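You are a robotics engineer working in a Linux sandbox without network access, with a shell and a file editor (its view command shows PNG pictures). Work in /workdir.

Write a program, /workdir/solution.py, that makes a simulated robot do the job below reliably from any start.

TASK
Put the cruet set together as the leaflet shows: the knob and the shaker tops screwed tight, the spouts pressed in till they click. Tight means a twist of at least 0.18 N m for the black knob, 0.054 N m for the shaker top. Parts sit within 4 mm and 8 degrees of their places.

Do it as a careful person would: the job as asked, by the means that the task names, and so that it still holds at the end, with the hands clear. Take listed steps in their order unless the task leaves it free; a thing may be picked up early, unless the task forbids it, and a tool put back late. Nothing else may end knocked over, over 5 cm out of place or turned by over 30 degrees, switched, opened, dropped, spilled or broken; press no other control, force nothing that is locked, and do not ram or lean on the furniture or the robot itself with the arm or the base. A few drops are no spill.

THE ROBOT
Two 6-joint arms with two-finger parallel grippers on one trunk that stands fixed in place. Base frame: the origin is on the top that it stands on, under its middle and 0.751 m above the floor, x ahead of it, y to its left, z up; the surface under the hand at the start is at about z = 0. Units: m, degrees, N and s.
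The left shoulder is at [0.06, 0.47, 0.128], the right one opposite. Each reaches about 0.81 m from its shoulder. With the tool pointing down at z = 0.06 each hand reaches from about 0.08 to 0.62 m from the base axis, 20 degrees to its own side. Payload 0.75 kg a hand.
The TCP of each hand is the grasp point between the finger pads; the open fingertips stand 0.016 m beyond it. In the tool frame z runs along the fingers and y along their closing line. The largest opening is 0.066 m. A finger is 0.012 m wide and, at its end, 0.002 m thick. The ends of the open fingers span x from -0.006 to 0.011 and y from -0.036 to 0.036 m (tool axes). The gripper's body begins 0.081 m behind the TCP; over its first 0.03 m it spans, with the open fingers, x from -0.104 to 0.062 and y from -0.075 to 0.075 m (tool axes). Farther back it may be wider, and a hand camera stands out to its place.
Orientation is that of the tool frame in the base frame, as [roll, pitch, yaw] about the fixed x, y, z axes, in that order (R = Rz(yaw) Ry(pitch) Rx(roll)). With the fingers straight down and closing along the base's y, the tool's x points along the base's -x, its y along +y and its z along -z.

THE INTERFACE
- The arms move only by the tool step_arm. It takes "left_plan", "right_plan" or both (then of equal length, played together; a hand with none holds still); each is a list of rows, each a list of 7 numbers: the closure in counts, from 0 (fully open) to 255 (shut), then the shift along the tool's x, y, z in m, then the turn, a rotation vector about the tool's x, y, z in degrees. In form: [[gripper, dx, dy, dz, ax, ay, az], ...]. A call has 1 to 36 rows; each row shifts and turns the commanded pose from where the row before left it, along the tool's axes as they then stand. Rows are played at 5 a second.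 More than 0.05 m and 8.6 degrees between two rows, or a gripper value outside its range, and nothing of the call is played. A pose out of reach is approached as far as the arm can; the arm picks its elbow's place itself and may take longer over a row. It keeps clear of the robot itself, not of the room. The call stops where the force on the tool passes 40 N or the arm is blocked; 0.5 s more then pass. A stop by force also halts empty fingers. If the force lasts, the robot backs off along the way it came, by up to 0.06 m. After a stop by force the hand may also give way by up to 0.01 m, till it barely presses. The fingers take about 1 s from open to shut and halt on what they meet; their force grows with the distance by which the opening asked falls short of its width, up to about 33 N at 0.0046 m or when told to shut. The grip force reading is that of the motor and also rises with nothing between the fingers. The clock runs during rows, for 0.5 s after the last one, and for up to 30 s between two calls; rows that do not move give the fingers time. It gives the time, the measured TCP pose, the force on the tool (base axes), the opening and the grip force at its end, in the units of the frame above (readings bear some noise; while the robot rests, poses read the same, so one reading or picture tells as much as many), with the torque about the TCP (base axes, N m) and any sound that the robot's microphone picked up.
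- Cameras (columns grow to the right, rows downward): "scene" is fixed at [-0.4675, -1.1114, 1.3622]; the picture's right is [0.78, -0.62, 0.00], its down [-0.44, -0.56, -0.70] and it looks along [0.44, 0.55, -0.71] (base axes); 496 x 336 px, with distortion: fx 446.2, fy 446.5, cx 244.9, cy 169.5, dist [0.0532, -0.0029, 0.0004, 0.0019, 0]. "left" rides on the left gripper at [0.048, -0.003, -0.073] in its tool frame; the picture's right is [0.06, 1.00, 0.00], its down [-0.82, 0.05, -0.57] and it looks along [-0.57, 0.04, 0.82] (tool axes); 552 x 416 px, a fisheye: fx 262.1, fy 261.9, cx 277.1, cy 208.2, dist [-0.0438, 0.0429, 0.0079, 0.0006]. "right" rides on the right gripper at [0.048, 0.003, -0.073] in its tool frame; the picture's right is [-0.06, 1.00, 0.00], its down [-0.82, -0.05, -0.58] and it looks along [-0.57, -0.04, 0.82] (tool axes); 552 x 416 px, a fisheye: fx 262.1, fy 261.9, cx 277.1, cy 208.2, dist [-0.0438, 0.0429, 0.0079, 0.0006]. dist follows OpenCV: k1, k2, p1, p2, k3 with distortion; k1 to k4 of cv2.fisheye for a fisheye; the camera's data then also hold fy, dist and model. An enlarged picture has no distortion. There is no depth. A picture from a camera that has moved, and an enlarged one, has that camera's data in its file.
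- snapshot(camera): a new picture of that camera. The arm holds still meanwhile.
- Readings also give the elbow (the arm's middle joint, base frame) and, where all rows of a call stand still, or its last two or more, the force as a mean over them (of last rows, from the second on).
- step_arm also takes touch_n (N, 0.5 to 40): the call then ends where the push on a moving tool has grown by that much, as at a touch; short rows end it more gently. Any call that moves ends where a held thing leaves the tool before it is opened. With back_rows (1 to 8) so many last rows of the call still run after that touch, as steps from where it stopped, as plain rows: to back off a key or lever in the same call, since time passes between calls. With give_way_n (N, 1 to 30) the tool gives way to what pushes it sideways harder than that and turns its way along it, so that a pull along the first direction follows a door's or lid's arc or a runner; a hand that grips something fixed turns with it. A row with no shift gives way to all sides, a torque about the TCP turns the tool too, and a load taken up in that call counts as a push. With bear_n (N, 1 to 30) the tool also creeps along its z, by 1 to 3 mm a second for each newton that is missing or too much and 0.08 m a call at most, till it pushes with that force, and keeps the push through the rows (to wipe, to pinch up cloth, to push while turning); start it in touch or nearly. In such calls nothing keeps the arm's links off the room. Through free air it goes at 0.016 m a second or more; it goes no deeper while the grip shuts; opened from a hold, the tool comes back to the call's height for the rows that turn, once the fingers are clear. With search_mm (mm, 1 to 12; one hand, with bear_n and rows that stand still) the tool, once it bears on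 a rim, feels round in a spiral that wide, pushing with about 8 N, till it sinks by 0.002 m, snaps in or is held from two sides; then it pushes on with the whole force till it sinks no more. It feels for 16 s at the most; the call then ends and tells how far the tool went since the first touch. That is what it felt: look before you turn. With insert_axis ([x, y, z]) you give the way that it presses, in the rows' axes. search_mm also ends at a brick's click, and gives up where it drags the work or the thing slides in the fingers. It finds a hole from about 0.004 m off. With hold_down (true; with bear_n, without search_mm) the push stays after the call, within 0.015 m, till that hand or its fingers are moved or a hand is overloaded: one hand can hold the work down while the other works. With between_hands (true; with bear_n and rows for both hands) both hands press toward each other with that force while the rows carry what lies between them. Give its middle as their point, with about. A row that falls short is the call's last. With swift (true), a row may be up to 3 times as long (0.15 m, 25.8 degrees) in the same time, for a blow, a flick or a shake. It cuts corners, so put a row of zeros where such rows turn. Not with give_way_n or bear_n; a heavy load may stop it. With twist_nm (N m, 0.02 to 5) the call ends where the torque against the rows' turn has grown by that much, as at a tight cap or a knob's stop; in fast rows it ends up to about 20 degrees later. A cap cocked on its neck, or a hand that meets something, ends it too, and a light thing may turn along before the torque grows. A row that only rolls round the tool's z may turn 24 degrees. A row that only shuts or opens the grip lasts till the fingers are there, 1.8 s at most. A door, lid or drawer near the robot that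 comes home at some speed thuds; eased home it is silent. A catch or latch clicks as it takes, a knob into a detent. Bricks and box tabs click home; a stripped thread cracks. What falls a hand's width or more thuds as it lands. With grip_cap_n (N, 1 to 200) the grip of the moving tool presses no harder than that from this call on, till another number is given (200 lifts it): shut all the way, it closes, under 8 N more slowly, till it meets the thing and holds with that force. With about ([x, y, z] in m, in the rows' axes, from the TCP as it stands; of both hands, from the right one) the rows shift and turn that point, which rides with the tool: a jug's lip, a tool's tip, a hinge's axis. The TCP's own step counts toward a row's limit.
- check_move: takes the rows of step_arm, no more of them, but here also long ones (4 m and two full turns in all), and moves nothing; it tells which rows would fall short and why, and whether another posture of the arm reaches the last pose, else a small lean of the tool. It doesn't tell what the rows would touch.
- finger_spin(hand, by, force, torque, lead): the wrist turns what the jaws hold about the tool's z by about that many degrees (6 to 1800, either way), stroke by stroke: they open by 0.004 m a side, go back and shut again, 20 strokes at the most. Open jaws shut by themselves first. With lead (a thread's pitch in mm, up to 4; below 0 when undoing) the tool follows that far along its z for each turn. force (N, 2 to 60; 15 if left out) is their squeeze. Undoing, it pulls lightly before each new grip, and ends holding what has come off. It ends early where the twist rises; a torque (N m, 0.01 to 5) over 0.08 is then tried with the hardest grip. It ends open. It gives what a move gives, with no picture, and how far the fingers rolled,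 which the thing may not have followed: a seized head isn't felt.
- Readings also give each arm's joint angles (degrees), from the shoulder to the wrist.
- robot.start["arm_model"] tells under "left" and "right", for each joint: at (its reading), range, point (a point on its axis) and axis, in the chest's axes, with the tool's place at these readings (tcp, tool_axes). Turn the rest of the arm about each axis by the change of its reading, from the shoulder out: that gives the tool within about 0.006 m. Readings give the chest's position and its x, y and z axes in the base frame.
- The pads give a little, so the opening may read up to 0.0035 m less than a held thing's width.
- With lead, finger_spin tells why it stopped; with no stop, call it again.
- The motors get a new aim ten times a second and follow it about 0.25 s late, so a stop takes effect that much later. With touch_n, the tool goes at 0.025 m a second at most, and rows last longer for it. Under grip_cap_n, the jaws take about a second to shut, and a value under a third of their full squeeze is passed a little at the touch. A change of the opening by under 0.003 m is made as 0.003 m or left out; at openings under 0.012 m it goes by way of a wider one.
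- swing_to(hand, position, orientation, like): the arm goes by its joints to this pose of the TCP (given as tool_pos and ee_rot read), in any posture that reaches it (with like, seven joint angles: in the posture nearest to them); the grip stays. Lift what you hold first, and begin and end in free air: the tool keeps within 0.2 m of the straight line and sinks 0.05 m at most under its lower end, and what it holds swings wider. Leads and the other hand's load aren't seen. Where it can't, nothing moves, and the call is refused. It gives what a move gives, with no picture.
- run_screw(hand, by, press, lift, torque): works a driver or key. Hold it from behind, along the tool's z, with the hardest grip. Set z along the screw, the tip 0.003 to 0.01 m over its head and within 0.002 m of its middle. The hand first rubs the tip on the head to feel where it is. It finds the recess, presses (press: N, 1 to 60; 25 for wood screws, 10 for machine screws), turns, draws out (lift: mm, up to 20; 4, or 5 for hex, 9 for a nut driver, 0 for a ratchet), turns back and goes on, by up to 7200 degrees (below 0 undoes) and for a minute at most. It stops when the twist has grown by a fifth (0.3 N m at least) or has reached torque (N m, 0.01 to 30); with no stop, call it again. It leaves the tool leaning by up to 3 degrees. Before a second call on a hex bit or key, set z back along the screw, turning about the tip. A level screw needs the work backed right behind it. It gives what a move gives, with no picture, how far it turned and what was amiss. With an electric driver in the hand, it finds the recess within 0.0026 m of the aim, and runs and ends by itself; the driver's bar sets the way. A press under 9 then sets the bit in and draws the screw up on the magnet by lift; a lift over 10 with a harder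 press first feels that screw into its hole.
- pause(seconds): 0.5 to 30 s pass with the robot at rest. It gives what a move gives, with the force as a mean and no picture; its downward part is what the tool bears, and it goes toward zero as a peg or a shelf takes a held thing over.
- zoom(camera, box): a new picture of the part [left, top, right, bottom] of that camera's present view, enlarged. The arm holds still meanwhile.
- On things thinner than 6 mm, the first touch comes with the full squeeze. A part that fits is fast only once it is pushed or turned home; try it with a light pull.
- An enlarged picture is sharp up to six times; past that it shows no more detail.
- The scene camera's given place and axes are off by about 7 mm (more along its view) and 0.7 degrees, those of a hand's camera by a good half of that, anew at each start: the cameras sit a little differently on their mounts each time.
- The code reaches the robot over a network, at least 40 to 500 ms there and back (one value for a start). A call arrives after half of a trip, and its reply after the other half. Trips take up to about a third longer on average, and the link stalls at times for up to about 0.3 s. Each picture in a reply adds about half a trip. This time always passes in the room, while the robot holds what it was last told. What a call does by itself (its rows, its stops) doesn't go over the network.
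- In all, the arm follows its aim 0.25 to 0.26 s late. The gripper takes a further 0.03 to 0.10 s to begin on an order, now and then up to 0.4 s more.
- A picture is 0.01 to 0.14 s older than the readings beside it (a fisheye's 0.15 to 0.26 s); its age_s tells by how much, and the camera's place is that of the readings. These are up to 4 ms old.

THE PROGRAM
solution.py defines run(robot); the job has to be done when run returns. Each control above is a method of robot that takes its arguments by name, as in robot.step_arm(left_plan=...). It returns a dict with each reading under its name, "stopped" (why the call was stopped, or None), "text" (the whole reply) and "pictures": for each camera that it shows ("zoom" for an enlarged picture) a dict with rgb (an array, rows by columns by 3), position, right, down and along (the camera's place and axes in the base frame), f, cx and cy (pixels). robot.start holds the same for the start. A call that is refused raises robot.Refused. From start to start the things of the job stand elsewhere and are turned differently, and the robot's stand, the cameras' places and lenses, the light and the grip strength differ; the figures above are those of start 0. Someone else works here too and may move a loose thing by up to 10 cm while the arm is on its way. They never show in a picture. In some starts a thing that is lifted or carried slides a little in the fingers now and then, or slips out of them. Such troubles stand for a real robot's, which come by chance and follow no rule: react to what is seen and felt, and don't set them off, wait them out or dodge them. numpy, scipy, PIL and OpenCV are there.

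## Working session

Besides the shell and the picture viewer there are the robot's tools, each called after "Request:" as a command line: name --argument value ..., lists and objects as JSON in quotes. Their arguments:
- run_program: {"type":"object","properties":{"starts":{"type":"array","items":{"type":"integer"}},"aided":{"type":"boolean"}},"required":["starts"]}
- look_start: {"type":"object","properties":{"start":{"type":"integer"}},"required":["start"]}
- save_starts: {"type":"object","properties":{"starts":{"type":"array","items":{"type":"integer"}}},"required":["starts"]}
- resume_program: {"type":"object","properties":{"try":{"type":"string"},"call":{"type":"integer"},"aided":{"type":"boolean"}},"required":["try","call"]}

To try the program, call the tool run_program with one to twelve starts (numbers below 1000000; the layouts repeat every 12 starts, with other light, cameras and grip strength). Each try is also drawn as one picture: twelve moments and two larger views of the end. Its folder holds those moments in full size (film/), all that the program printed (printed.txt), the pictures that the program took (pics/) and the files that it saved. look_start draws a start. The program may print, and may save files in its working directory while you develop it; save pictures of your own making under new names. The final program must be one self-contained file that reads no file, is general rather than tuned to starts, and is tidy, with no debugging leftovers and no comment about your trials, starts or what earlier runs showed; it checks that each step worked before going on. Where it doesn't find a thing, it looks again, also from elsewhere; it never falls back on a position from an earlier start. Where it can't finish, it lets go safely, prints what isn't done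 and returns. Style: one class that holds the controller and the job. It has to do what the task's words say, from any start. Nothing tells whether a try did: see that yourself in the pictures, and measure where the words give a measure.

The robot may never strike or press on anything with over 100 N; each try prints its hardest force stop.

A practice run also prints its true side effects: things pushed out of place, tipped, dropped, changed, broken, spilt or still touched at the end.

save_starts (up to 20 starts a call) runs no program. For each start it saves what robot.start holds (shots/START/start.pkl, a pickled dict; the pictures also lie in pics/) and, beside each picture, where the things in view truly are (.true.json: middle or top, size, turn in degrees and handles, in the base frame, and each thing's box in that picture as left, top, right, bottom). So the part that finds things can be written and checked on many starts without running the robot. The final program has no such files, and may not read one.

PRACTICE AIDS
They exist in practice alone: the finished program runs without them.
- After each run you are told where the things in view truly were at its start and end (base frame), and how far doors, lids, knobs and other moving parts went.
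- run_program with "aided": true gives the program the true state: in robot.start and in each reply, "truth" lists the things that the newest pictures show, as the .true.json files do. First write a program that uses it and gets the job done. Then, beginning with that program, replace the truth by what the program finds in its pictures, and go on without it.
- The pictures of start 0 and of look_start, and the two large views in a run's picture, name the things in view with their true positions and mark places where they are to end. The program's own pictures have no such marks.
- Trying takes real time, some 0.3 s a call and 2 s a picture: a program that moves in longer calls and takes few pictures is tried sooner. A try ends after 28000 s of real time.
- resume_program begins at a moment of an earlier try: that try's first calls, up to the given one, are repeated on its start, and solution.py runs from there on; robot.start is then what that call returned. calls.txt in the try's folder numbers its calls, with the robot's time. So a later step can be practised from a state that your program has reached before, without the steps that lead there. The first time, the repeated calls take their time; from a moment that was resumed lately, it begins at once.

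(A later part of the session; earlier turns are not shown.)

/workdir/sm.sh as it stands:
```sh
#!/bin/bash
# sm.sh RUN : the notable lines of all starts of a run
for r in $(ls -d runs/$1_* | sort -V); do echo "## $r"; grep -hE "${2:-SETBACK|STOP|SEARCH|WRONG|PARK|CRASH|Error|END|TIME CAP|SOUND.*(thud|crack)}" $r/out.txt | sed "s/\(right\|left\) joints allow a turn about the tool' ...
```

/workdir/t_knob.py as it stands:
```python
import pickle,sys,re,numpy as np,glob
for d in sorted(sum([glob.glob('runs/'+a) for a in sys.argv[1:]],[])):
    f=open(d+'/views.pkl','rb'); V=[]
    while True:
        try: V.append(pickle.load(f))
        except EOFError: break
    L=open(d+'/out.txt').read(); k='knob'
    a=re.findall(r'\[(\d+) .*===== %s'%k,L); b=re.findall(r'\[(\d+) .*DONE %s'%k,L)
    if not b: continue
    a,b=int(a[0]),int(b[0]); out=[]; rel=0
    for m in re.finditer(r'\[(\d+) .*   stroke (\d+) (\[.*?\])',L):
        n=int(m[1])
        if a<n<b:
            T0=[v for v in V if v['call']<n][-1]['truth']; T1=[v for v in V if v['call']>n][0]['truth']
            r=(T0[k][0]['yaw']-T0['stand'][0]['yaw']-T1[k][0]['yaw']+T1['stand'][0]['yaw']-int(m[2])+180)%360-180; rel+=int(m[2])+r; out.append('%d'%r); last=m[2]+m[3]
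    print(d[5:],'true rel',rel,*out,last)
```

Request:
run_program --starts '[72,73,74,75,76,77,78,79,80,81,82,83]' --aided true

```text
start 72: the program ran to its end; ended at 2506 s after 1199 calls; force stops 0; side effects: none; picture: runs/057_start72/film.png
truly, at the start (base frame, m): cruet stand middle [0.282, 0.007, 0.091], turned -92.0 degrees; holed rack middle [0.376, 0.29, 0.036], turned -90.0 degrees; wooden stem middle [0.274, 0.39, 0.058], turned -90.0 degrees; white collar middle [0.269, 0.325, 0.015], turned -90.0 degrees; oil bottle middle [0.419, -0.165, 0.064], turned 56.0 degrees; vinegar bottle middle [0.437, -0.453, 0.022], turned -177.0 degrees; salt caster middle [0.339, -0.18, 0.044], turned -75.0 degrees; pepper caster middle [0.324, -0.256, 0.044], turned 153.0 degrees; sugar caster middle [0.12, -0.344, 0.018], turned -87.0 degrees; mustard pot middle [0.49, -0.246, 0.018], turned -88.0 degrees; blue liner middle [0.257, 0.211, 0.037], turned 113.0 degrees; mustard lid middle [0.205, 0.168, 0.018], turned -93.0 degrees; mustard dipper middle [0.219, -0.34, 0.05], turned -90.0 degrees; black knob middle [0.269, 0.26, 0.027], turned -90.0 degrees; pouring spout middle [0.285, -0.339, 0.022], turned -114.0 degrees; pouring spout middle [0.251, -0.241, 0.022], turned 102.0 degrees
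truly, at the end (base frame, m): cruet stand middle [0.255, -0.01, 0.091], turned -98.0 degrees; holed rack middle [0.255, -0.01, 0.04], turned -98.0 degrees; wooden stem middle [0.267, -0.012, 0.113], turned -14.0 degrees; white collar middle [0.267, -0.011, 0.166], turned 177.0 degrees; oil bottle middle [0.299, 0.056, 0.068], turned 99.0 degrees; vinegar bottle middle [0.28, -0.085, 0.068], turned -177.0 degrees; salt caster middle [0.229, 0.072, 0.048], turned -142.0 degrees; pepper caster middle [0.22, 0.022, 0.048], turned 141.0 degrees; sugar caster middle [0.214, -0.031, 0.048], turned 58.0 degrees; mustard pot middle [0.207, -0.082, 0.037], turned -82.0 degrees; blue liner middle [0.207, -0.083, 0.046], turned -111.0 degrees; mustard lid middle [0.207, -0.082, 0.074], turned 135.0 degrees; mustard dipper middle [0.207, -0.083, 0.078], turned -42.0 degrees; black knob middle [0.267, -0.011, 0.188], turned -78.0 degrees; pouring spout middle [0.28, -0.085, 0.134], turned -135.0 degrees; pouring spout middle [0.299, 0.056, 0.134], turned -49.0 degrees
The knob is tight at 0.35 N m.
Setback: the left arm was stopped: None
The top 1 is tight at 0.19 N m.
The top 2 is tight at 0.21 N m.
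The top 3 is tight at 0.08 N m.
Setback: the pot cannot be put in place as it was held
Setback: the left arm was stopped: stopped in row 5 (left hand): the held thing left the tool; the commanded pose is now the measured one

start 73: the program ran to its end; ended at 2861 s after 1235 calls; force stops 0; side effects: none; picture: runs/057_start73/film.png
truly, at the start (base frame, m): cruet stand middle [0.335, -0.004, 0.091], turned -163.0 degrees; holed rack middle [0.376, 0.29, 0.036], turned -90.0 degrees; wooden stem middle [0.274, 0.39, 0.058], turned -90.0 degrees; white collar middle [0.269, 0.325, 0.015], turned -90.0 degrees; oil bottle middle [0.353, -0.172, 0.064], turned -134.0 degrees; vinegar bottle middle [0.418, -0.348, 0.064], turned 60.0 degrees; salt caster middle [0.271, -0.201, 0.044], turned 145.0 degrees; pepper caster middle [0.309, -0.27, 0.044], turned -90.0 degrees; sugar caster middle [0.299, -0.336, 0.044], turned -114.0 degrees; mustard pot middle [0.365, -0.278, 0.033], turned -49.0 degrees; blue liner middle [0.256, 0.185, 0.037], turned -23.0 degrees; mustard lid middle [0.171, 0.198, 0.013], turned -78.0 degrees; mustard dipper middle [0.219, -0.34, 0.05], turned -90.0 degrees; black knob middle [0.269, 0.26, 0.027], turned -90.0 degrees; pouring spout middle [0.178, -0.253, 0.022], turned -141.0 degrees; pouring spout middle [0.132, -0.282, 0.012], turned 179.0 degrees
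truly, at the end (base frame, m): cruet stand middle [0.252, 0.018, 0.091], turned -104.0 degrees; holed rack middle [0.253, 0.017, 0.04], turned -104.0 degrees; wooden stem middle [0.264, 0.015, 0.113], turned 148.0 degrees; white collar middle [0.264, 0.015, 0.166], turned 175.0 degrees; oil bottle middle [0.304, 0.078, 0.068], turned -113.0 degrees; vinegar bottle middle [0.268, -0.058, 0.068], turned 145.0 degrees; salt caster middle [0.235, 0.103, 0.048], turned 101.0 degrees; pepper caster middle [0.221, 0.053, 0.048], turned 64.0 degrees; sugar caster middle [0.208, 0.002, 0.048], turned -79.0 degrees; mustard pot middle [0.198, -0.048, 0.037], turned 93.0 degrees; blue liner middle [0.197, -0.048, 0.046], turned -33.0 degrees; mustard lid middle [0.197, -0.048, 0.074], turned -19.0 degrees; mustard dipper middle [0.199, -0.047, 0.078], turned -32.0 degrees; black knob middle [0.264, 0.015, 0.188], turned -78.0 degrees; pouring spout middle [0.268, -0.058, 0.134], turned -62.0 degrees; pouring spout middle [0.304, 0.078, 0.134], turned -64.0 degrees
Setback: the collar is not where it was
The knob is tight at 0.35 N m.
The top 1 is tight at 0.15 N m.
The top 2 is tight at 0.17 N m.
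The top 3 is tight at 0.08 N m.

start 74: the program ran to its end; ended at 3315 s after 1248 calls; force stops 0; side effects: none; picture: runs/057_start74/film.png
truly, at the start (base frame, m): cruet stand middle [0.31, -0.005, 0.091], turned -91.0 degrees; holed rack middle [0.376, 0.29, 0.036], turned -90.0 degrees; wooden stem middle [0.274, 0.39, 0.058], turned -90.0 degrees; white collar middle [0.269, 0.325, 0.015], turned -90.0 degrees; oil bottle middle [0.429, -0.174, 0.064], turned -40.0 degrees; vinegar bottle middle [0.374, -0.46, 0.022], turned 4.0 degrees; salt caster middle [0.442, -0.348, 0.044], turned 52.0 degrees; pepper caster middle [0.309, -0.27, 0.044], turned -90.0 degrees; sugar caster middle [0.309, -0.345, 0.044], turned -90.0 degrees; mustard pot middle [0.343, -0.174, 0.033], turned 115.0 degrees; blue liner middle [0.245, 0.178, 0.037], turned 74.0 degrees; mustard lid middle [0.169, 0.148, 0.009], turned 55.0 degrees; mustard dipper middle [0.219, -0.34, 0.05], turned -90.0 degrees; black knob middle [0.269, 0.26, 0.027], turned -90.0 degrees; pouring spout middle [0.257, -0.276, 0.022], turned 70.0 degrees; pouring spout middle [0.146, -0.35, 0.012], turned 167.0 degrees
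truly, at the end (base frame, m): cruet stand middle [0.252, 0.016, 0.091], turned -118.0 degrees; holed rack middle [0.252, 0.016, 0.04], turned -118.0 degrees; wooden stem middle [0.262, 0.01, 0.113], turned -40.0 degrees; white collar middle [0.262, 0.01, 0.166], turned -79.0 degrees; oil bottle middle [0.317, 0.062, 0.068], turned -1.0 degrees; vinegar bottle middle [0.248, -0.062, 0.068], turned 65.0 degrees; salt caster middle [0.255, 0.102, 0.048], turned 7.0 degrees; pepper caster middle [0.231, 0.058, 0.048], turned 53.0 degrees; sugar caster middle [0.206, 0.012, 0.048], turned -143.0 degrees; mustard pot middle [0.182, -0.037, 0.037], turned 39.0 degrees; blue liner middle [0.182, -0.036, 0.046], turned 62.0 degrees; mustard lid middle [0.182, -0.035, 0.074], turned -116.0 degrees; mustard dipper middle [0.182, -0.034, 0.078], turned -28.0 degrees; black knob middle [0.263, 0.011, 0.188], turned 165.0 degrees; pouring spout middle [0.317, 0.062, 0.134], turned -6.0 degrees; pouring spout middle [0.248, -0.062, 0.134], turned -8.0 degrees
Setback: the rack is not where it was
Setback: the rack is not where it was
The knob is tight at 0.39 N m.
The top 1 is tight at 0.13 N m.
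The top 2 is tight at 0.13 N m.
The top 3 is tight at 0.13 N m.

start 75: the program ran to its end; ended at 2355 s after 1142 calls; force stops 0; side effects: none; picture: runs/057_start75/film.png
truly, at the start (base frame, m): cruet stand middle [0.277, -0.002, 0.091], turned -177.0 degrees; holed rack middle [0.376, 0.29, 0.036], turned -90.0 degrees; wooden stem middle [0.274, 0.39, 0.058], turned -90.0 degrees; white collar middle [0.261, 0.338, 0.015], turned 42.0 degrees; oil bottle middle [0.344, -0.281, 0.064], turned -106.0 degrees; vinegar bottle middle [0.399, -0.345, 0.064], turned -90.0 degrees; salt caster middle [0.33, -0.18, 0.044], turned -137.0 degrees; pepper caster middle [0.432, -0.258, 0.044], turned 62.0 degrees; sugar caster middle [0.131, -0.326, 0.018], turned -92.0 degrees; mustard pot middle [0.337, -0.36, 0.033], turned -9.0 degrees; blue liner middle [0.272, 0.204, 0.037], turned -39.0 degrees; mustard lid middle [0.21, 0.163, 0.018], turned 120.0 degrees; mustard dipper middle [0.219, -0.34, 0.05], turned -90.0 degrees; black knob middle [0.269, 0.26, 0.027], turned -90.0 degrees; pouring spout middle [0.169, -0.245, 0.013], turned -130.0 degrees; pouring spout middle [0.252, -0.21, 0.022], turned 87.0 degrees
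truly, at the end (base frame, m): cruet stand middle [0.249, -0.004, 0.091], turned -92.0 degrees; holed rack middle [0.25, -0.005, 0.04], turned -92.0 degrees; wooden stem middle [0.261, -0.005, 0.113], turned -9.0 degrees; white collar middle [0.261, -0.005, 0.166], turned 80.0 degrees; oil bottle middle [0.287, 0.064, 0.068], turned -77.0 degrees; vinegar bottle middle [0.282, -0.076, 0.068], turned 13.0 degrees; salt caster middle [0.213, 0.075, 0.048], turned 0.0 degrees; pepper caster middle [0.211, 0.023, 0.048], turned 70.0 degrees; sugar caster middle [0.211, -0.03, 0.048], turned 92.0 degrees; mustard pot middle [0.208, -0.082, 0.037], turned -48.0 degrees; blue liner middle [0.208, -0.082, 0.046], turned -78.0 degrees; mustard lid middle [0.207, -0.082, 0.074], turned -166.0 degrees; mustard dipper middle [0.207, -0.081, 0.078], turned -105.0 degrees; black knob middle [0.261, -0.005, 0.188], turned -93.0 degrees; pouring spout middle [0.282, -0.076, 0.134], turned -172.0 degrees; pouring spout middle [0.287, 0.064, 0.134], turned -52.0 degrees
Setback: the stand is not at the work place
The knob is tight at 0.37 N m.
The top 1 is tight at 0.11 N m.
The top 2 is tight at 0.17 N m.
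The top 3 is tight at 0.13 N m.

start 76: the program ran to its end; ended at 2659 s after 1235 calls; force stops 0; side effects: none; picture: runs/057_start76/film.png
truly, at the start (base frame, m): cruet stand middle [0.286, 0.013, 0.091], turned 90.0 degrees; holed rack middle [0.376, 0.29, 0.036], turned -90.0 degrees; wooden stem middle [0.274, 0.39, 0.058], turned -90.0 degrees; white collar middle [0.269, 0.325, 0.015], turned -90.0 degrees; oil bottle middle [0.416, -0.091, 0.022], turned -179.0 degrees; vinegar bottle middle [0.39, -0.459, 0.022], turned -2.0 degrees; salt caster middle [0.315, -0.171, 0.044], turned -46.0 degrees; pepper caster middle [0.309, -0.27, 0.044], turned -90.0 degrees; sugar caster middle [0.278, -0.352, 0.044], turned 51.0 degrees; mustard pot middle [0.337, -0.325, 0.033], turned -178.0 degrees; blue liner middle [0.25, 0.207, 0.037], turned 76.0 degrees; mustard lid middle [0.171, 0.145, 0.009], turned 139.0 degrees; mustard dipper middle [0.219, -0.34, 0.05], turned -90.0 degrees; black knob middle [0.269, 0.26, 0.027], turned -90.0 degrees; pouring spout middle [0.181, -0.246, 0.022], turned 82.0 degrees; pouring spout middle [0.116, -0.288, 0.012], turned -179.0 degrees
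truly, at the end (base frame, m): cruet stand middle [0.253, -0.001, 0.091], turned -121.0 degrees; holed rack middle [0.254, -0.002, 0.04], turned -120.0 degrees; wooden stem middle [0.264, -0.008, 0.113], turned -36.0 degrees; white collar middle [0.264, -0.007, 0.166], turned 98.0 degrees; oil bottle middle [0.32, 0.042, 0.068], turned -39.0 degrees; vinegar bottle middle [0.247, -0.08, 0.068], turned 77.0 degrees; salt caster middle [0.261, 0.083, 0.048], turned 51.0 degrees; pepper caster middle [0.234, 0.042, 0.048], turned 46.0 degrees; sugar caster middle [0.207, -0.004, 0.048], turned -22.0 degrees; mustard pot middle [0.182, -0.052, 0.037], turned 75.0 degrees; blue liner middle [0.182, -0.052, 0.046], turned -65.0 degrees; mustard lid middle [0.182, -0.051, 0.074], turned 172.0 degrees; mustard dipper middle [0.182, -0.05, 0.078], turned -30.0 degrees; black knob middle [0.264, -0.007, 0.188], turned -103.0 degrees; pouring spout middle [0.32, 0.042, 0.134], turned -57.0 degrees; pouring spout middle [0.247, -0.08, 0.134], turned -120.0 degrees
Setback: the knob is not where it was
The knob is tight at 0.34 N m.
The top 1 is tight at 0.14 N m.
The top 2 is tight at 0.09 N m.
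The top 3 is tight at 0.21 N m.
Setback: the pot cannot be seen over its place

start 77: the program ran to its end; ended at 2447 s after 1145 calls; force stops 0; side effects: none; picture: runs/057_start77/film.png
truly, at the start (base frame, m): cruet stand middle [0.227, -0.022, 0.091], turned -169.0 degrees; holed rack middle [0.376, 0.29, 0.036], turned -90.0 degrees; wooden stem middle [0.274, 0.39, 0.058], turned -90.0 degrees; white collar middle [0.237, 0.431, 0.012], turned 90.0 degrees; oil bottle middle [0.445, -0.17, 0.064], turned 165.0 degrees; vinegar bottle middle [0.533, -0.403, 0.022], turned -117.0 degrees; salt caster middle [0.292, -0.195, 0.044], turned -110.0 degrees; pepper caster middle [0.309, -0.27, 0.044], turned -90.0 degrees; sugar caster middle [0.141, -0.275, 0.034], turned -10.0 degrees; mustard pot middle [0.369, -0.335, 0.033], turned -15.0 degrees; blue liner middle [0.211, 0.112, 0.014], turned 0.0 degrees; mustard lid middle [0.192, 0.199, 0.018], turned 73.0 degrees; mustard dipper middle [0.219, -0.34, 0.05], turned -90.0 degrees; black knob middle [0.269, 0.26, 0.027], turned -90.0 degrees; pouring spout middle [0.264, -0.359, 0.022], turned -16.0 degrees; pouring spout middle [0.16, -0.345, 0.011], turned 147.0 degrees
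truly, at the end (base frame, m): cruet stand middle [0.247, 0.012, 0.091], turned -92.0 degrees; holed rack middle [0.247, 0.011, 0.04], turned -91.0 degrees; wooden stem middle [0.259, 0.011, 0.113], turned -78.0 degrees; white collar middle [0.259, 0.011, 0.166], turned -33.0 degrees; oil bottle middle [0.284, 0.079, 0.068], turned 178.0 degrees; vinegar bottle middle [0.281, -0.06, 0.068], turned 43.0 degrees; salt caster middle [0.21, 0.09, 0.048], turned 20.0 degrees; pepper caster middle [0.209, 0.039, 0.048], turned 54.0 degrees; sugar caster middle [0.207, -0.013, 0.048], turned 122.0 degrees; mustard pot middle [0.206, -0.067, 0.037], turned -27.0 degrees; blue liner middle [0.206, -0.067, 0.046], turned -124.0 degrees; mustard lid middle [0.207, -0.066, 0.074], turned 120.0 degrees; mustard dipper middle [0.206, -0.066, 0.078], turned -38.0 degrees; black knob middle [0.259, 0.011, 0.188], turned -172.0 degrees; pouring spout middle [0.281, -0.06, 0.134], turned -32.0 degrees; pouring spout middle [0.284, 0.079, 0.134], turned 53.0 degrees
Setback: the liner is not where it was
The knob is tight at 0.37 N m.
The top 1 is tight at 0.16 N m.
The top 2 is tight at 0.15 N m.
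The top 3 is tight at 0.10 N m.

start 78: the program ran to its end; ended at 4503 s after 1860 calls; force stops 0; side effects: none; picture: runs/057_start78/film.png
truly, at the start (base frame, m): cruet stand middle [0.309, 0.0, 0.091], turned -90.0 degrees; holed rack middle [0.376, 0.29, 0.036], turned -90.0 degrees; wooden stem middle [0.274, 0.39, 0.058], turned -90.0 degrees; white collar middle [0.258, 0.282, 0.015], turned -91.0 degrees; oil bottle middle [0.434, -0.208, 0.064], turned 3.0 degrees; vinegar bottle middle [0.437, -0.372, 0.064], turned -140.0 degrees; salt caster middle [0.287, -0.2, 0.044], turned -105.0 degrees; pepper caster middle [0.345, -0.254, 0.044], turned 169.0 degrees; sugar caster middle [0.303, -0.339, 0.044], turned -94.0 degrees; mustard pot middle [0.399, -0.271, 0.033], turned -94.0 degrees; blue liner middle [0.274, 0.19, 0.037], turned -90.0 degrees; mustard lid middle [0.185, 0.204, 0.018], turned -39.0 degrees; mustard dipper middle [0.214, -0.327, 0.05], turned -94.0 degrees; black knob middle [0.173, 0.121, 0.017], turned -8.0 degrees; pouring spout middle [0.136, -0.262, 0.012], turned 11.0 degrees; pouring spout middle [0.249, -0.324, 0.022], turned 76.0 degrees
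truly, at the end (base frame, m): cruet stand middle [0.236, -0.016, 0.091], turned -94.0 degrees; holed rack middle [0.236, -0.015, 0.04], turned -94.0 degrees; wooden stem middle [0.249, -0.017, 0.113], turned -73.0 degrees; white collar middle [0.248, -0.017, 0.166], turned 128.0 degrees; oil bottle middle [0.274, 0.054, 0.068], turned 20.0 degrees; vinegar bottle middle [0.266, -0.087, 0.068], turned -97.0 degrees; salt caster middle [0.205, 0.065, 0.048], turned -175.0 degrees; pepper caster middle [0.199, 0.015, 0.048], turned -50.0 degrees; sugar caster middle [0.197, -0.038, 0.048], turned 86.0 degrees; mustard pot middle [0.399, -0.271, 0.033], turned -94.0 degrees; blue liner middle [0.274, 0.19, 0.037], turned -91.0 degrees; mustard lid middle [0.185, 0.204, 0.018], turned -39.0 degrees; mustard dipper middle [0.214, -0.327, 0.05], turned -94.0 degrees; black knob middle [0.248, -0.016, 0.188], turned -33.0 degrees; pouring spout middle [0.274, 0.054, 0.134], turned 55.0 degrees; pouring spout middle [0.266, -0.087, 0.134], turned -31.0 degrees
The knob is tight at 0.37 N m.
Setback: the top 1 is not where it was
Setback: the top 1 was not gripped properly
The top 1 is tight at 0.22 N m.
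The top 2 is tight at 0.12 N m.
The top 3 is tight at 0.14 N m.
Setback: the top 3 does not sit in its place
Setback: the top 3 is nowhere to be seen
Setback: the top 3 is nowhere to be seen

start 79: the program ran to its end; ended at 2925 s after 1294 calls; force stops 0; side effects: none; picture: runs/057_start79/film.png
truly, at the start (base frame, m): cruet stand middle [0.352, -0.019, 0.091], turned -177.0 degrees; holed rack middle [0.376, 0.29, 0.036], turned -90.0 degrees; wooden stem middle [0.274, 0.39, 0.058], turned -90.0 degrees; white collar middle [0.28, 0.316, 0.015], turned -1.0 degrees; oil bottle middle [0.43, -0.182, 0.064], turned -113.0 degrees; vinegar bottle middle [0.343, -0.459, 0.022], turned -4.0 degrees; salt caster middle [0.422, -0.32, 0.044], turned 110.0 degrees; pepper caster middle [0.303, -0.258, 0.044], turned -88.0 degrees; sugar caster middle [0.271, -0.325, 0.044], turned -63.0 degrees; mustard pot middle [0.425, -0.256, 0.033], turned -171.0 degrees; blue liner middle [0.274, 0.19, 0.037], turned -90.0 degrees; mustard lid middle [0.18, 0.187, 0.018], turned -71.0 degrees; mustard dipper middle [0.219, -0.34, 0.05], turned -90.0 degrees; black knob middle [0.269, 0.26, 0.027], turned -90.0 degrees; pouring spout middle [0.219, -0.2, 0.038], turned -90.0 degrees; pouring spout middle [0.161, -0.247, 0.016], turned -90.0 degrees
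truly, at the end (base frame, m): cruet stand middle [0.247, 0.009, 0.091], turned -94.0 degrees; holed rack middle [0.247, 0.01, 0.04], turned -93.0 degrees; wooden stem middle [0.259, 0.008, 0.113], turned 155.0 degrees; white collar middle [0.259, 0.009, 0.166], turned 43.0 degrees; oil bottle middle [0.285, 0.079, 0.068], turned -108.0 degrees; vinegar bottle middle [0.278, -0.061, 0.068], turned 97.0 degrees; salt caster middle [0.213, 0.091, 0.048], turned 114.0 degrees; pepper caster middle [0.211, 0.037, 0.048], turned 59.0 degrees; sugar caster middle [0.208, -0.015, 0.048], turned -119.0 degrees; mustard pot middle [0.206, -0.067, 0.037], turned -77.0 degrees; blue liner middle [0.206, -0.067, 0.046], turned -168.0 degrees; mustard lid middle [0.206, -0.068, 0.074], turned -53.0 degrees; mustard dipper middle [0.206, -0.068, 0.078], turned -40.0 degrees; black knob middle [0.259, 0.009, 0.188], turned -77.0 degrees; pouring spout middle [0.278, -0.061, 0.134], turned -86.0 degrees; pouring spout middle [0.285, 0.079, 0.134], turned -153.0 degrees
The knob is tight at 0.34 N m.
The top 1 is tight at 0.22 N m.
Setback: the top 2 is not where it was
Setback: the top 2 cannot be seen over its place
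The top 2 is tight at 0.16 N m.
The top 3 is tight at 0.12 N m.
Setback: the lid does not go into its place

start 80: the program ran to its end; ended at 3154 s after 1365 calls; force stops 0; side effects: none; picture: runs/057_start80/film.png
truly, at the start (base frame, m): cruet stand middle [0.325, -0.028, 0.091], turned 3.0 degrees; holed rack middle [0.376, 0.29, 0.036], turned -90.0 degrees; wooden stem middle [0.274, 0.39, 0.058], turned -90.0 degrees; white collar middle [0.269, 0.325, 0.015], turned -90.0 degrees; oil bottle middle [0.437, -0.18, 0.064], turned -179.0 degrees; vinegar bottle middle [0.427, -0.347, 0.064], turned 121.0 degrees; salt caster middle [0.336, -0.126, 0.03], turned 169.0 degrees; pepper caster middle [0.323, -0.259, 0.044], turned -37.0 degrees; sugar caster middle [0.315, -0.316, 0.044], turned -92.0 degrees; mustard pot middle [0.399, -0.27, 0.033], turned -90.0 degrees; blue liner middle [0.234, 0.169, 0.037], turned 18.0 degrees; mustard lid middle [0.187, 0.157, 0.018], turned 178.0 degrees; mustard dipper middle [0.219, -0.34, 0.05], turned -90.0 degrees; black knob middle [0.269, 0.26, 0.027], turned -90.0 degrees; pouring spout middle [0.257, -0.267, 0.022], turned 108.0 degrees; pouring spout middle [0.182, -0.286, 0.022], turned -110.0 degrees
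truly, at the end (base frame, m): cruet stand middle [0.239, 0.026, 0.091], turned -90.0 degrees; holed rack middle [0.24, 0.027, 0.04], turned -89.0 degrees; wooden stem middle [0.252, 0.026, 0.113], turned 165.0 degrees; white collar middle [0.252, 0.026, 0.166], turned -59.0 degrees; oil bottle middle [0.273, 0.098, 0.068], turned -161.0 degrees; vinegar bottle middle [0.274, -0.043, 0.068], turned -133.0 degrees; salt caster middle [0.2, 0.105, 0.048], turned 29.0 degrees; pepper caster middle [0.2, 0.053, 0.048], turned 109.0 degrees; sugar caster middle [0.201, 0.0, 0.048], turned -122.0 degrees; mustard pot middle [0.203, -0.053, 0.037], turned -62.0 degrees; blue liner middle [0.202, -0.052, 0.046], turned 21.0 degrees; mustard lid middle [0.202, -0.053, 0.074], turned 152.0 degrees; mustard dipper middle [0.201, -0.054, 0.078], turned -26.0 degrees; black knob middle [0.251, 0.026, 0.188], turned -169.0 degrees; shaker top middle [0.2, 0.105, 0.081], turned 153.0 degrees; shaker top middle [0.201, 0.0, 0.081], turned -88.0 degrees
The knob is tight at 0.39 N m.
The top 1 is tight at 0.11 N m.
The top 2 is tight at 0.14 N m.
The top 3 is tight at 0.20 N m.

start 81: the program ran to its end; ended at 2288 s after 1101 calls; force stops 0; side effects: none; picture: runs/057_start81/film.png
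truly, at the start (base frame, m): cruet stand middle [0.335, 0.006, 0.091], turned 167.0 degrees; holed rack middle [0.376, 0.29, 0.036], turned -90.0 degrees; wooden stem middle [0.274, 0.39, 0.058], turned -90.0 degrees; white collar middle [0.269, 0.325, 0.015], turned -90.0 degrees; oil bottle middle [0.396, -0.234, 0.064], turned -36.0 degrees; vinegar bottle middle [0.425, -0.309, 0.064], turned 22.0 degrees; salt caster middle [0.298, -0.438, 0.018], turned -1.0 degrees; pepper caster middle [0.399, -0.384, 0.044], turned 30.0 degrees; sugar caster middle [0.304, -0.303, 0.044], turned 95.0 degrees; mustard pot middle [0.464, -0.143, 0.027], turned 25.0 degrees; blue liner middle [0.233, 0.183, 0.037], turned 18.0 degrees; mustard lid middle [0.17, 0.205, 0.013], turned 52.0 degrees; mustard dipper middle [0.219, -0.34, 0.05], turned -90.0 degrees; black knob middle [0.269, 0.26, 0.027], turned -90.0 degrees; pouring spout middle [0.265, -0.212, 0.022], turned 29.0 degrees; pouring spout middle [0.171, -0.339, 0.013], turned -139.0 degrees
truly, at the end (base frame, m): cruet stand middle [0.254, -0.014, 0.091], turned -94.0 degrees; holed rack middle [0.254, -0.013, 0.04], turned -94.0 degrees; wooden stem middle [0.266, -0.014, 0.113], turned -69.0 degrees; white collar middle [0.266, -0.014, 0.166], turned -74.0 degrees; oil bottle middle [0.294, 0.055, 0.068], turned -11.0 degrees; vinegar bottle middle [0.284, -0.086, 0.068], turned 110.0 degrees; salt caster middle [0.221, 0.068, 0.048], turned -91.0 degrees; pepper caster middle [0.217, 0.017, 0.048], turned -175.0 degrees; sugar caster middle [0.214, -0.037, 0.048], turned 63.0 degrees; mustard pot middle [0.211, -0.087, 0.037], turned 28.0 degrees; blue liner middle [0.211, -0.086, 0.046], turned -32.0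 degrees; mustard lid middle [0.211, -0.086, 0.074], turned 126.0 degrees; mustard dipper middle [0.211, -0.085, 0.078], turned -29.0 degrees; black knob middle [0.266, -0.014, 0.188], turned 174.0 degrees; pouring spout middle [0.284, -0.086, 0.134], turned 151.0 degrees; pouring spout middle [0.294, 0.055, 0.134], turned -178.0 degrees
The knob is tight at 0.40 N m.
The top 1 is tight at 0.18 N m.
The top 2 is tight at 0.14 N m.
The top 3 is tight at 0.12 N m.

start 82: the program ran to its end; ended at 2261 s after 1126 calls; force stops 0; side effects: none; picture: runs/057_start82/film.png
truly, at the start (base frame, m): cruet stand middle [0.253, -0.004, 0.091], turned 155.0 degrees; holed rack middle [0.376, 0.29, 0.036], turned -90.0 degrees; wooden stem middle [0.274, 0.39, 0.058], turned -90.0 degrees; white collar middle [0.269, 0.325, 0.015], turned -90.0 degrees; oil bottle middle [0.38, -0.264, 0.064], turned 164.0 degrees; vinegar bottle middle [0.354, -0.171, 0.064], turned 94.0 degrees; pepper caster middle [0.321, -0.283, 0.044], turned -175.0 degrees; sugar caster middle [0.309, -0.345, 0.044], turned -90.0 degrees; mustard pot middle [0.495, -0.289, 0.018], turned 84.0 degrees; blue liner middle [0.274, 0.19, 0.037], turned -90.0 degrees; mustard lid middle [0.209, 0.19, 0.018], turned -90.0 degrees; mustard dipper middle [0.219, -0.34, 0.05], turned -90.0 degrees; black knob middle [0.269, 0.26, 0.027], turned -90.0 degrees; pouring spout middle [0.261, -0.289, 0.022], turned 164.0 degrees; pouring spout middle [0.122, -0.289, 0.012], turned -54.0 degrees; shaker top middle [0.209, 0.433, 0.015], turned -76.0 degrees
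truly, at the end (base frame, m): cruet stand middle [0.26, 0.013, 0.091], turned -94.0 degrees; holed rack middle [0.259, 0.014, 0.04], turned -94.0 degrees; wooden stem middle [0.272, 0.013, 0.113], turned -12.0 degrees; white collar middle [0.271, 0.013, 0.166], turned -54.0 degrees; oil bottle middle [0.298, 0.081, 0.068], turned -164.0 degrees; vinegar bottle middle [0.289, -0.058, 0.068], turned 105.0 degrees; salt caster middle [0.226, 0.094, 0.048], turned -1.0 degrees; pepper caster middle [0.222, 0.044, 0.048], turned -28.0 degrees; sugar caster middle [0.218, -0.01, 0.048], turned -156.0 degrees; mustard pot middle [0.216, -0.061, 0.037], turned 42.0 degrees; blue liner middle [0.216, -0.06, 0.046], turned -139.0 degrees; mustard lid middle [0.216, -0.059, 0.074], turned -81.0 degrees; mustard dipper middle [0.217, -0.059, 0.078], turned -122.0 degrees; black knob middle [0.272, 0.013, 0.188], turned -72.0 degrees; pouring spout middle [0.289, -0.058, 0.134], turned -55.0 degrees; pouring spout middle [0.298, 0.081, 0.134], turned -62.0 degrees
The knob is tight at 0.44 N m.
The top 1 is tight at 0.19 N m.
The top 2 is tight at 0.13 N m.
The top 3 is tight at 0.19 N m.

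start 83: the program ran to its end; ended at 2641 s after 1178 calls; force stops 0; side effects: none; picture: runs/057_start83/film.png
truly, at the start (base frame, m): cruet stand middle [0.225, 0.012, 0.091], turned 20.0 degrees; holed rack middle [0.376, 0.29, 0.036], turned -90.0 degrees; wooden stem middle [0.274, 0.39, 0.058], turned -90.0 degrees; white collar middle [0.269, 0.325, 0.015], turned -90.0 degrees; oil bottle middle [0.399, -0.195, 0.064], turned -90.0 degrees; vinegar bottle middle [0.38, -0.363, 0.064], turned 177.0 degrees; salt caster middle [0.316, -0.159, 0.044], turned -160.0 degrees; pepper caster middle [0.335, -0.227, 0.044], turned -75.0 degrees; sugar caster middle [0.283, -0.326, 0.044], turned -7.0 degrees; mustard pot middle [0.398, -0.248, 0.033], turned 90.0 degrees; blue liner middle [0.413, 0.107, 0.014], turned 179.0 degrees; mustard lid middle [0.168, 0.165, 0.012], turned 59.0 degrees; mustard dipper middle [0.219, -0.34, 0.05], turned -90.0 degrees; black knob middle [0.258, 0.235, 0.027], turned 74.0 degrees; pouring spout middle [0.148, -0.219, 0.012], turned 122.0 degrees; pouring spout middle [0.157, -0.323, 0.012], turned -147.0 degrees
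truly, at the end (base frame, m): cruet stand middle [0.248, 0.014, 0.091], turned -91.0 degrees; holed rack middle [0.248, 0.013, 0.04], turned -90.0 degrees; wooden stem middle [0.26, 0.013, 0.113], turned 159.0 degrees; white collar middle [0.26, 0.014, 0.166], turned -65.0 degrees; oil bottle middle [0.284, 0.084, 0.068], turned -71.0 degrees; vinegar bottle middle [0.282, -0.057, 0.068], turned -151.0 degrees; salt caster middle [0.21, 0.092, 0.048], turned -45.0 degrees; pepper caster middle [0.209, 0.041, 0.048], turned 38.0 degrees; sugar caster middle [0.21, -0.012, 0.048], turned 91.0 degrees; mustard pot middle [0.211, -0.063, 0.037], turned 179.0 degrees; blue liner middle [0.21, -0.064, 0.047], turned -159.0 degrees; mustard lid middle [0.209, -0.064, 0.075], turned -56.0 degrees; mustard dipper middle [0.208, -0.063, 0.078], turned -26.0 degrees; black knob middle [0.26, 0.014, 0.188], turned -5.0 degrees; pouring spout middle [0.282, -0.057, 0.134], turned 135.0 degrees; pouring spout middle [0.284, 0.084, 0.134], turned 163.0 degrees
The knob is tight at 0.46 N m.
The top 1 is tight at 0.14 N m.
The top 2 is tight at 0.11 N m.
The top 3 is tight at 0.09 N m.
```

```bash
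cd /workdir && ./sm.sh 057 'SETBACK|SEARCH|WRONG|PARK|CRASH|Error|TIME CAP|SLID|SOUND.*(thud|crack)' 170 14
```

```text
## runs/057_start72
[128 295s c81]   SLID rack [ 0.5  0.2 -0.1] [0.1 0.4 4.4] TRUE [ 3.7 -0.3  0.2] tilt 0
[630 1326s c153] SETBACK the left arm was stopped: None @ fit_part>put_in>fetch>pick>pick>reach_for>steer>steer>move_straight>follow
[989 2039s c184] PARK pot
[995 2053s c185] SETBACK the pot cannot be put in place as it was held @ fit_part>put_in>fetch
[1060 2206s c198] SETBACK the left arm was stopped: stopped in row 5 (left hand): the held thing left the tool; the commanded pose is now the measured one @ fit_part>put_
## runs/057_start73
[90 249s c97] SEARCH ['salt']
[178 467s c122]   SLID rack [0.3 0.1 0.1] [0.6 0.1 4.7] TRUE [-2.4 -2.1  0.2] tilt 1
[234 580s c131] SETBACK the collar is not where it was @ fit_part>put_in>fetch>pick>pick>reach_for>look_again
[245 607s c134] SEARCH ['collar']
[558 1326s c181]   SLID spout 2 [ 0.5 -0.1 -0.8] [4.8 2.2 0.2] TRUE [-4.2 -0.7 -0.2] tilt 6
## runs/057_start74
[95 308s c91] SEARCH ['pepper']
[149 464s c110] SETBACK the rack is not where it was @ fit_part>put_in>fetch>pick>pick>reach_for>look_again
[166 515s c116] SETBACK the rack is not where it was @ fit_part>put_in>fetch>pick>pick>reach_for>look_again
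[184 567s c123] SEARCH ['rack']
[241 716s c138]   SLID rack [ 0.3 -0.9  0.1] [ 0.2 -0.1  5.3] TRUE [-1.2 -1.7  0.5] tilt 0
[452 1268s c159] SEARCH ['set']
## runs/057_start75
[88 223s c67] SEARCH ['stand']
[111 280s c82] SETBACK the stand is not at the work place @ place_stand
[185 419s c99]   SLID rack [ 0.6 -0.2 -0.5] [ 1.2 -0.7  4.1] TRUE [-4.2 -3.5  0.8] tilt 1
## runs/057_start76
[129 311s c74]   SLID rack [-0.4 -1.7  0.1] [ 0.3 -0.2  4.8] TRUE [ 4.4 -1.7 -0.4] tilt 1
[218 489s c88] SETBACK the knob is not where it was @ fit_part>put_in>fetch>pick>pick>reach_for>look_again
[229 509s c91] SEARCH ['knob']
[414 943s c133] SEARCH ['set']
[525 1186s c158]   SLID spout 1 [-0.3  0.2 -0.4] [-3.3  0.4 -0.7] TRUE [ 3.7 -1.   0.4] tilt 95
[1057 2265s c217] SETBACK the pot cannot be seen over its place @ fit_part>put_in>line_up>sight_in
## runs/057_start77
[82 210s c70] SETBACK the liner is not where it was @ place_stand>set_aside>pick>pick>reach_for>look_again
[93 239s c74] SEARCH ['liner']
[125 308s c83] PARK liner
## runs/057_start78
[127 343s c111] SEARCH ['salt', 'pepper']
[279 782s c228] PARK knob
[733 1729s c297] SEARCH ['pepper']
[971 2336s c403] SETBACK the top 1 is not where it was @ fit_part>screw_tight>reach_for>look_again
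[985 2370s c406] SETBACK the top 1 was not gripped properly @ fit_part>screw_tight>grip
[1004 2412s c410] SEARCH ['top 1']
[1377 3189s c444] SETBACK the top 3 does not sit in its place @ fit_part
[1389 3220s c448] SEARCH ['top 3']
[1542 3644s c517] SETBACK the top 3 is nowhere to be seen @ fit_part>find_part>locate
[1548 3663s c519] SEARCH ['top 3']
[1699 4072s c592] SETBACK the top 3 is nowhere to be seen @ fit_part>find_part>locate
[1705 4094s c594] SEARCH ['top 3']
[1861 4503s c664] TIME CAP
## runs/057_start79
[75 208s c71] SEARCH ['pepper']
[458 1065s c136]   SLID spout 1 [-2.7 -1.4 -0.3] [ 0.2 -0.2  0.1] TRUE [-10.3  -7.4   1.3] tilt 65
[777 1758s c180] SETBACK the top 2 is not where it was @ fit_part>screw_tight>reach_for>look_again
[793 1800s c185] SEARCH ['top 2']
[854 1962s c202] SETBACK the top 2 cannot be seen over its place @ fit_part>put_in>line_up>sight_in
[1231 2774s c233] SETBACK the lid does not go into its place @ fit_part>put_in>feed
## runs/057_start80
[115 326s c106] SEARCH ['pepper', 'pot']
[171 480s c135] PARK salt
[298 744s c161] SEARCH ['collar']
[569 1363s c197] SEARCH ['spout 1']
## runs/057_start81
[1014 2094s c184] SEARCH ['lid']
## runs/057_start82
[79 206s c74] SEARCH ['pepper']
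## runs/057_start83
[104 289s c94] SEARCH ['pot']
[492 1153s c156]   SLID spout 1 [ 1.9 -3.6  1.2] [14.5 10.4  0.1] TRUE [-5.3  0.6  2.1] tilt 80
[494 1162s c157]   SLID spout 1 [-0.7 -0.2  1.5] [-1.  6.  0.] TRUE [-4.9  0.  -0.3] tilt 6
```

```bash
cd /workdir && python3 t_knob.py '057_start*' | tail -40; wc -l src/*.py
```

```text
057_start72 true rel 2169.0 0 0 -4 0 -2 0 -1 -4 180[4, 3, 5, 4, 6, 2, 7, 25, 39]
057_start73 true rel 2168.0 1 -1 -2 -1 -1 0 -13 -3 178[5, 7, -3, 7, 1, 0, 4, 10, 39]
057_start74 true rel 2169.0 0 -20 -1 0 -2 -1 -1 -2 96[-2, 2, 4, 2, 7, 9, 25, 42]
057_start75 true rel 2184.0 0 1 1 1 0 1 2 -1 1 1 1 -4 130[-5, 2, -3, 10, 1, 3, 9, 14, 34]
057_start76 true rel 2167.0 1 -2 -26 -7 2 -1 -1 -3 199[4, 4, 5, 2, 1, 4, 4, 3, 15, 24, 37]
057_start77 true rel 2168.0 -1 0 0 -1 0 0 0 -2 72[-4, 3, 5, 5, 13, 20, 42]
057_start78 true rel 2186.0 0 -1 -1 0 -29 -1 1 -3 140[1, 2, 5, 7, 4, 7, 4, 5, 15, 24, 40]
057_start79 true rel 2168.0 1 -1 0 0 -1 1 -1 -3 162[3, 0, 2, 1, 6, 8, 15, 25, 38]
057_start80 true rel 2170.0 2 0 1 0 1 0 0 -4 40[3, 3, 17, 23, 42]
057_start81 true rel 2172.0 1 0 -2 -2 0 0 -2 -3 95[5, 0, 2, 1, 3, 9, 28, 43]
057_start82 true rel 2172.0 0 -1 1 -2 -1 0 -2 -3 175[5, 3, 0, 9, 5, 5, 11, 31, 48]
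057_start83 true rel 2173.0 0 -1 -1 1 -1 0 0 -5 80[8, 3, 6, 4, 15, 21, 34, 50]
   197 src/a_head.py
   120 src/a_world.py
   340 src/a_x_shapes.py
   438 src/b_motion.py
   144 src/c_calib.py
   247 src/c_vision.py
   240 src/c_where.py
    74 src/d_survey.py
   117 src/e_grasp.py
   446 src/f_handle.py
   112 src/g_screw.py
   207 src/h_job.py
     4 src/z_run.py
  2686 total
```

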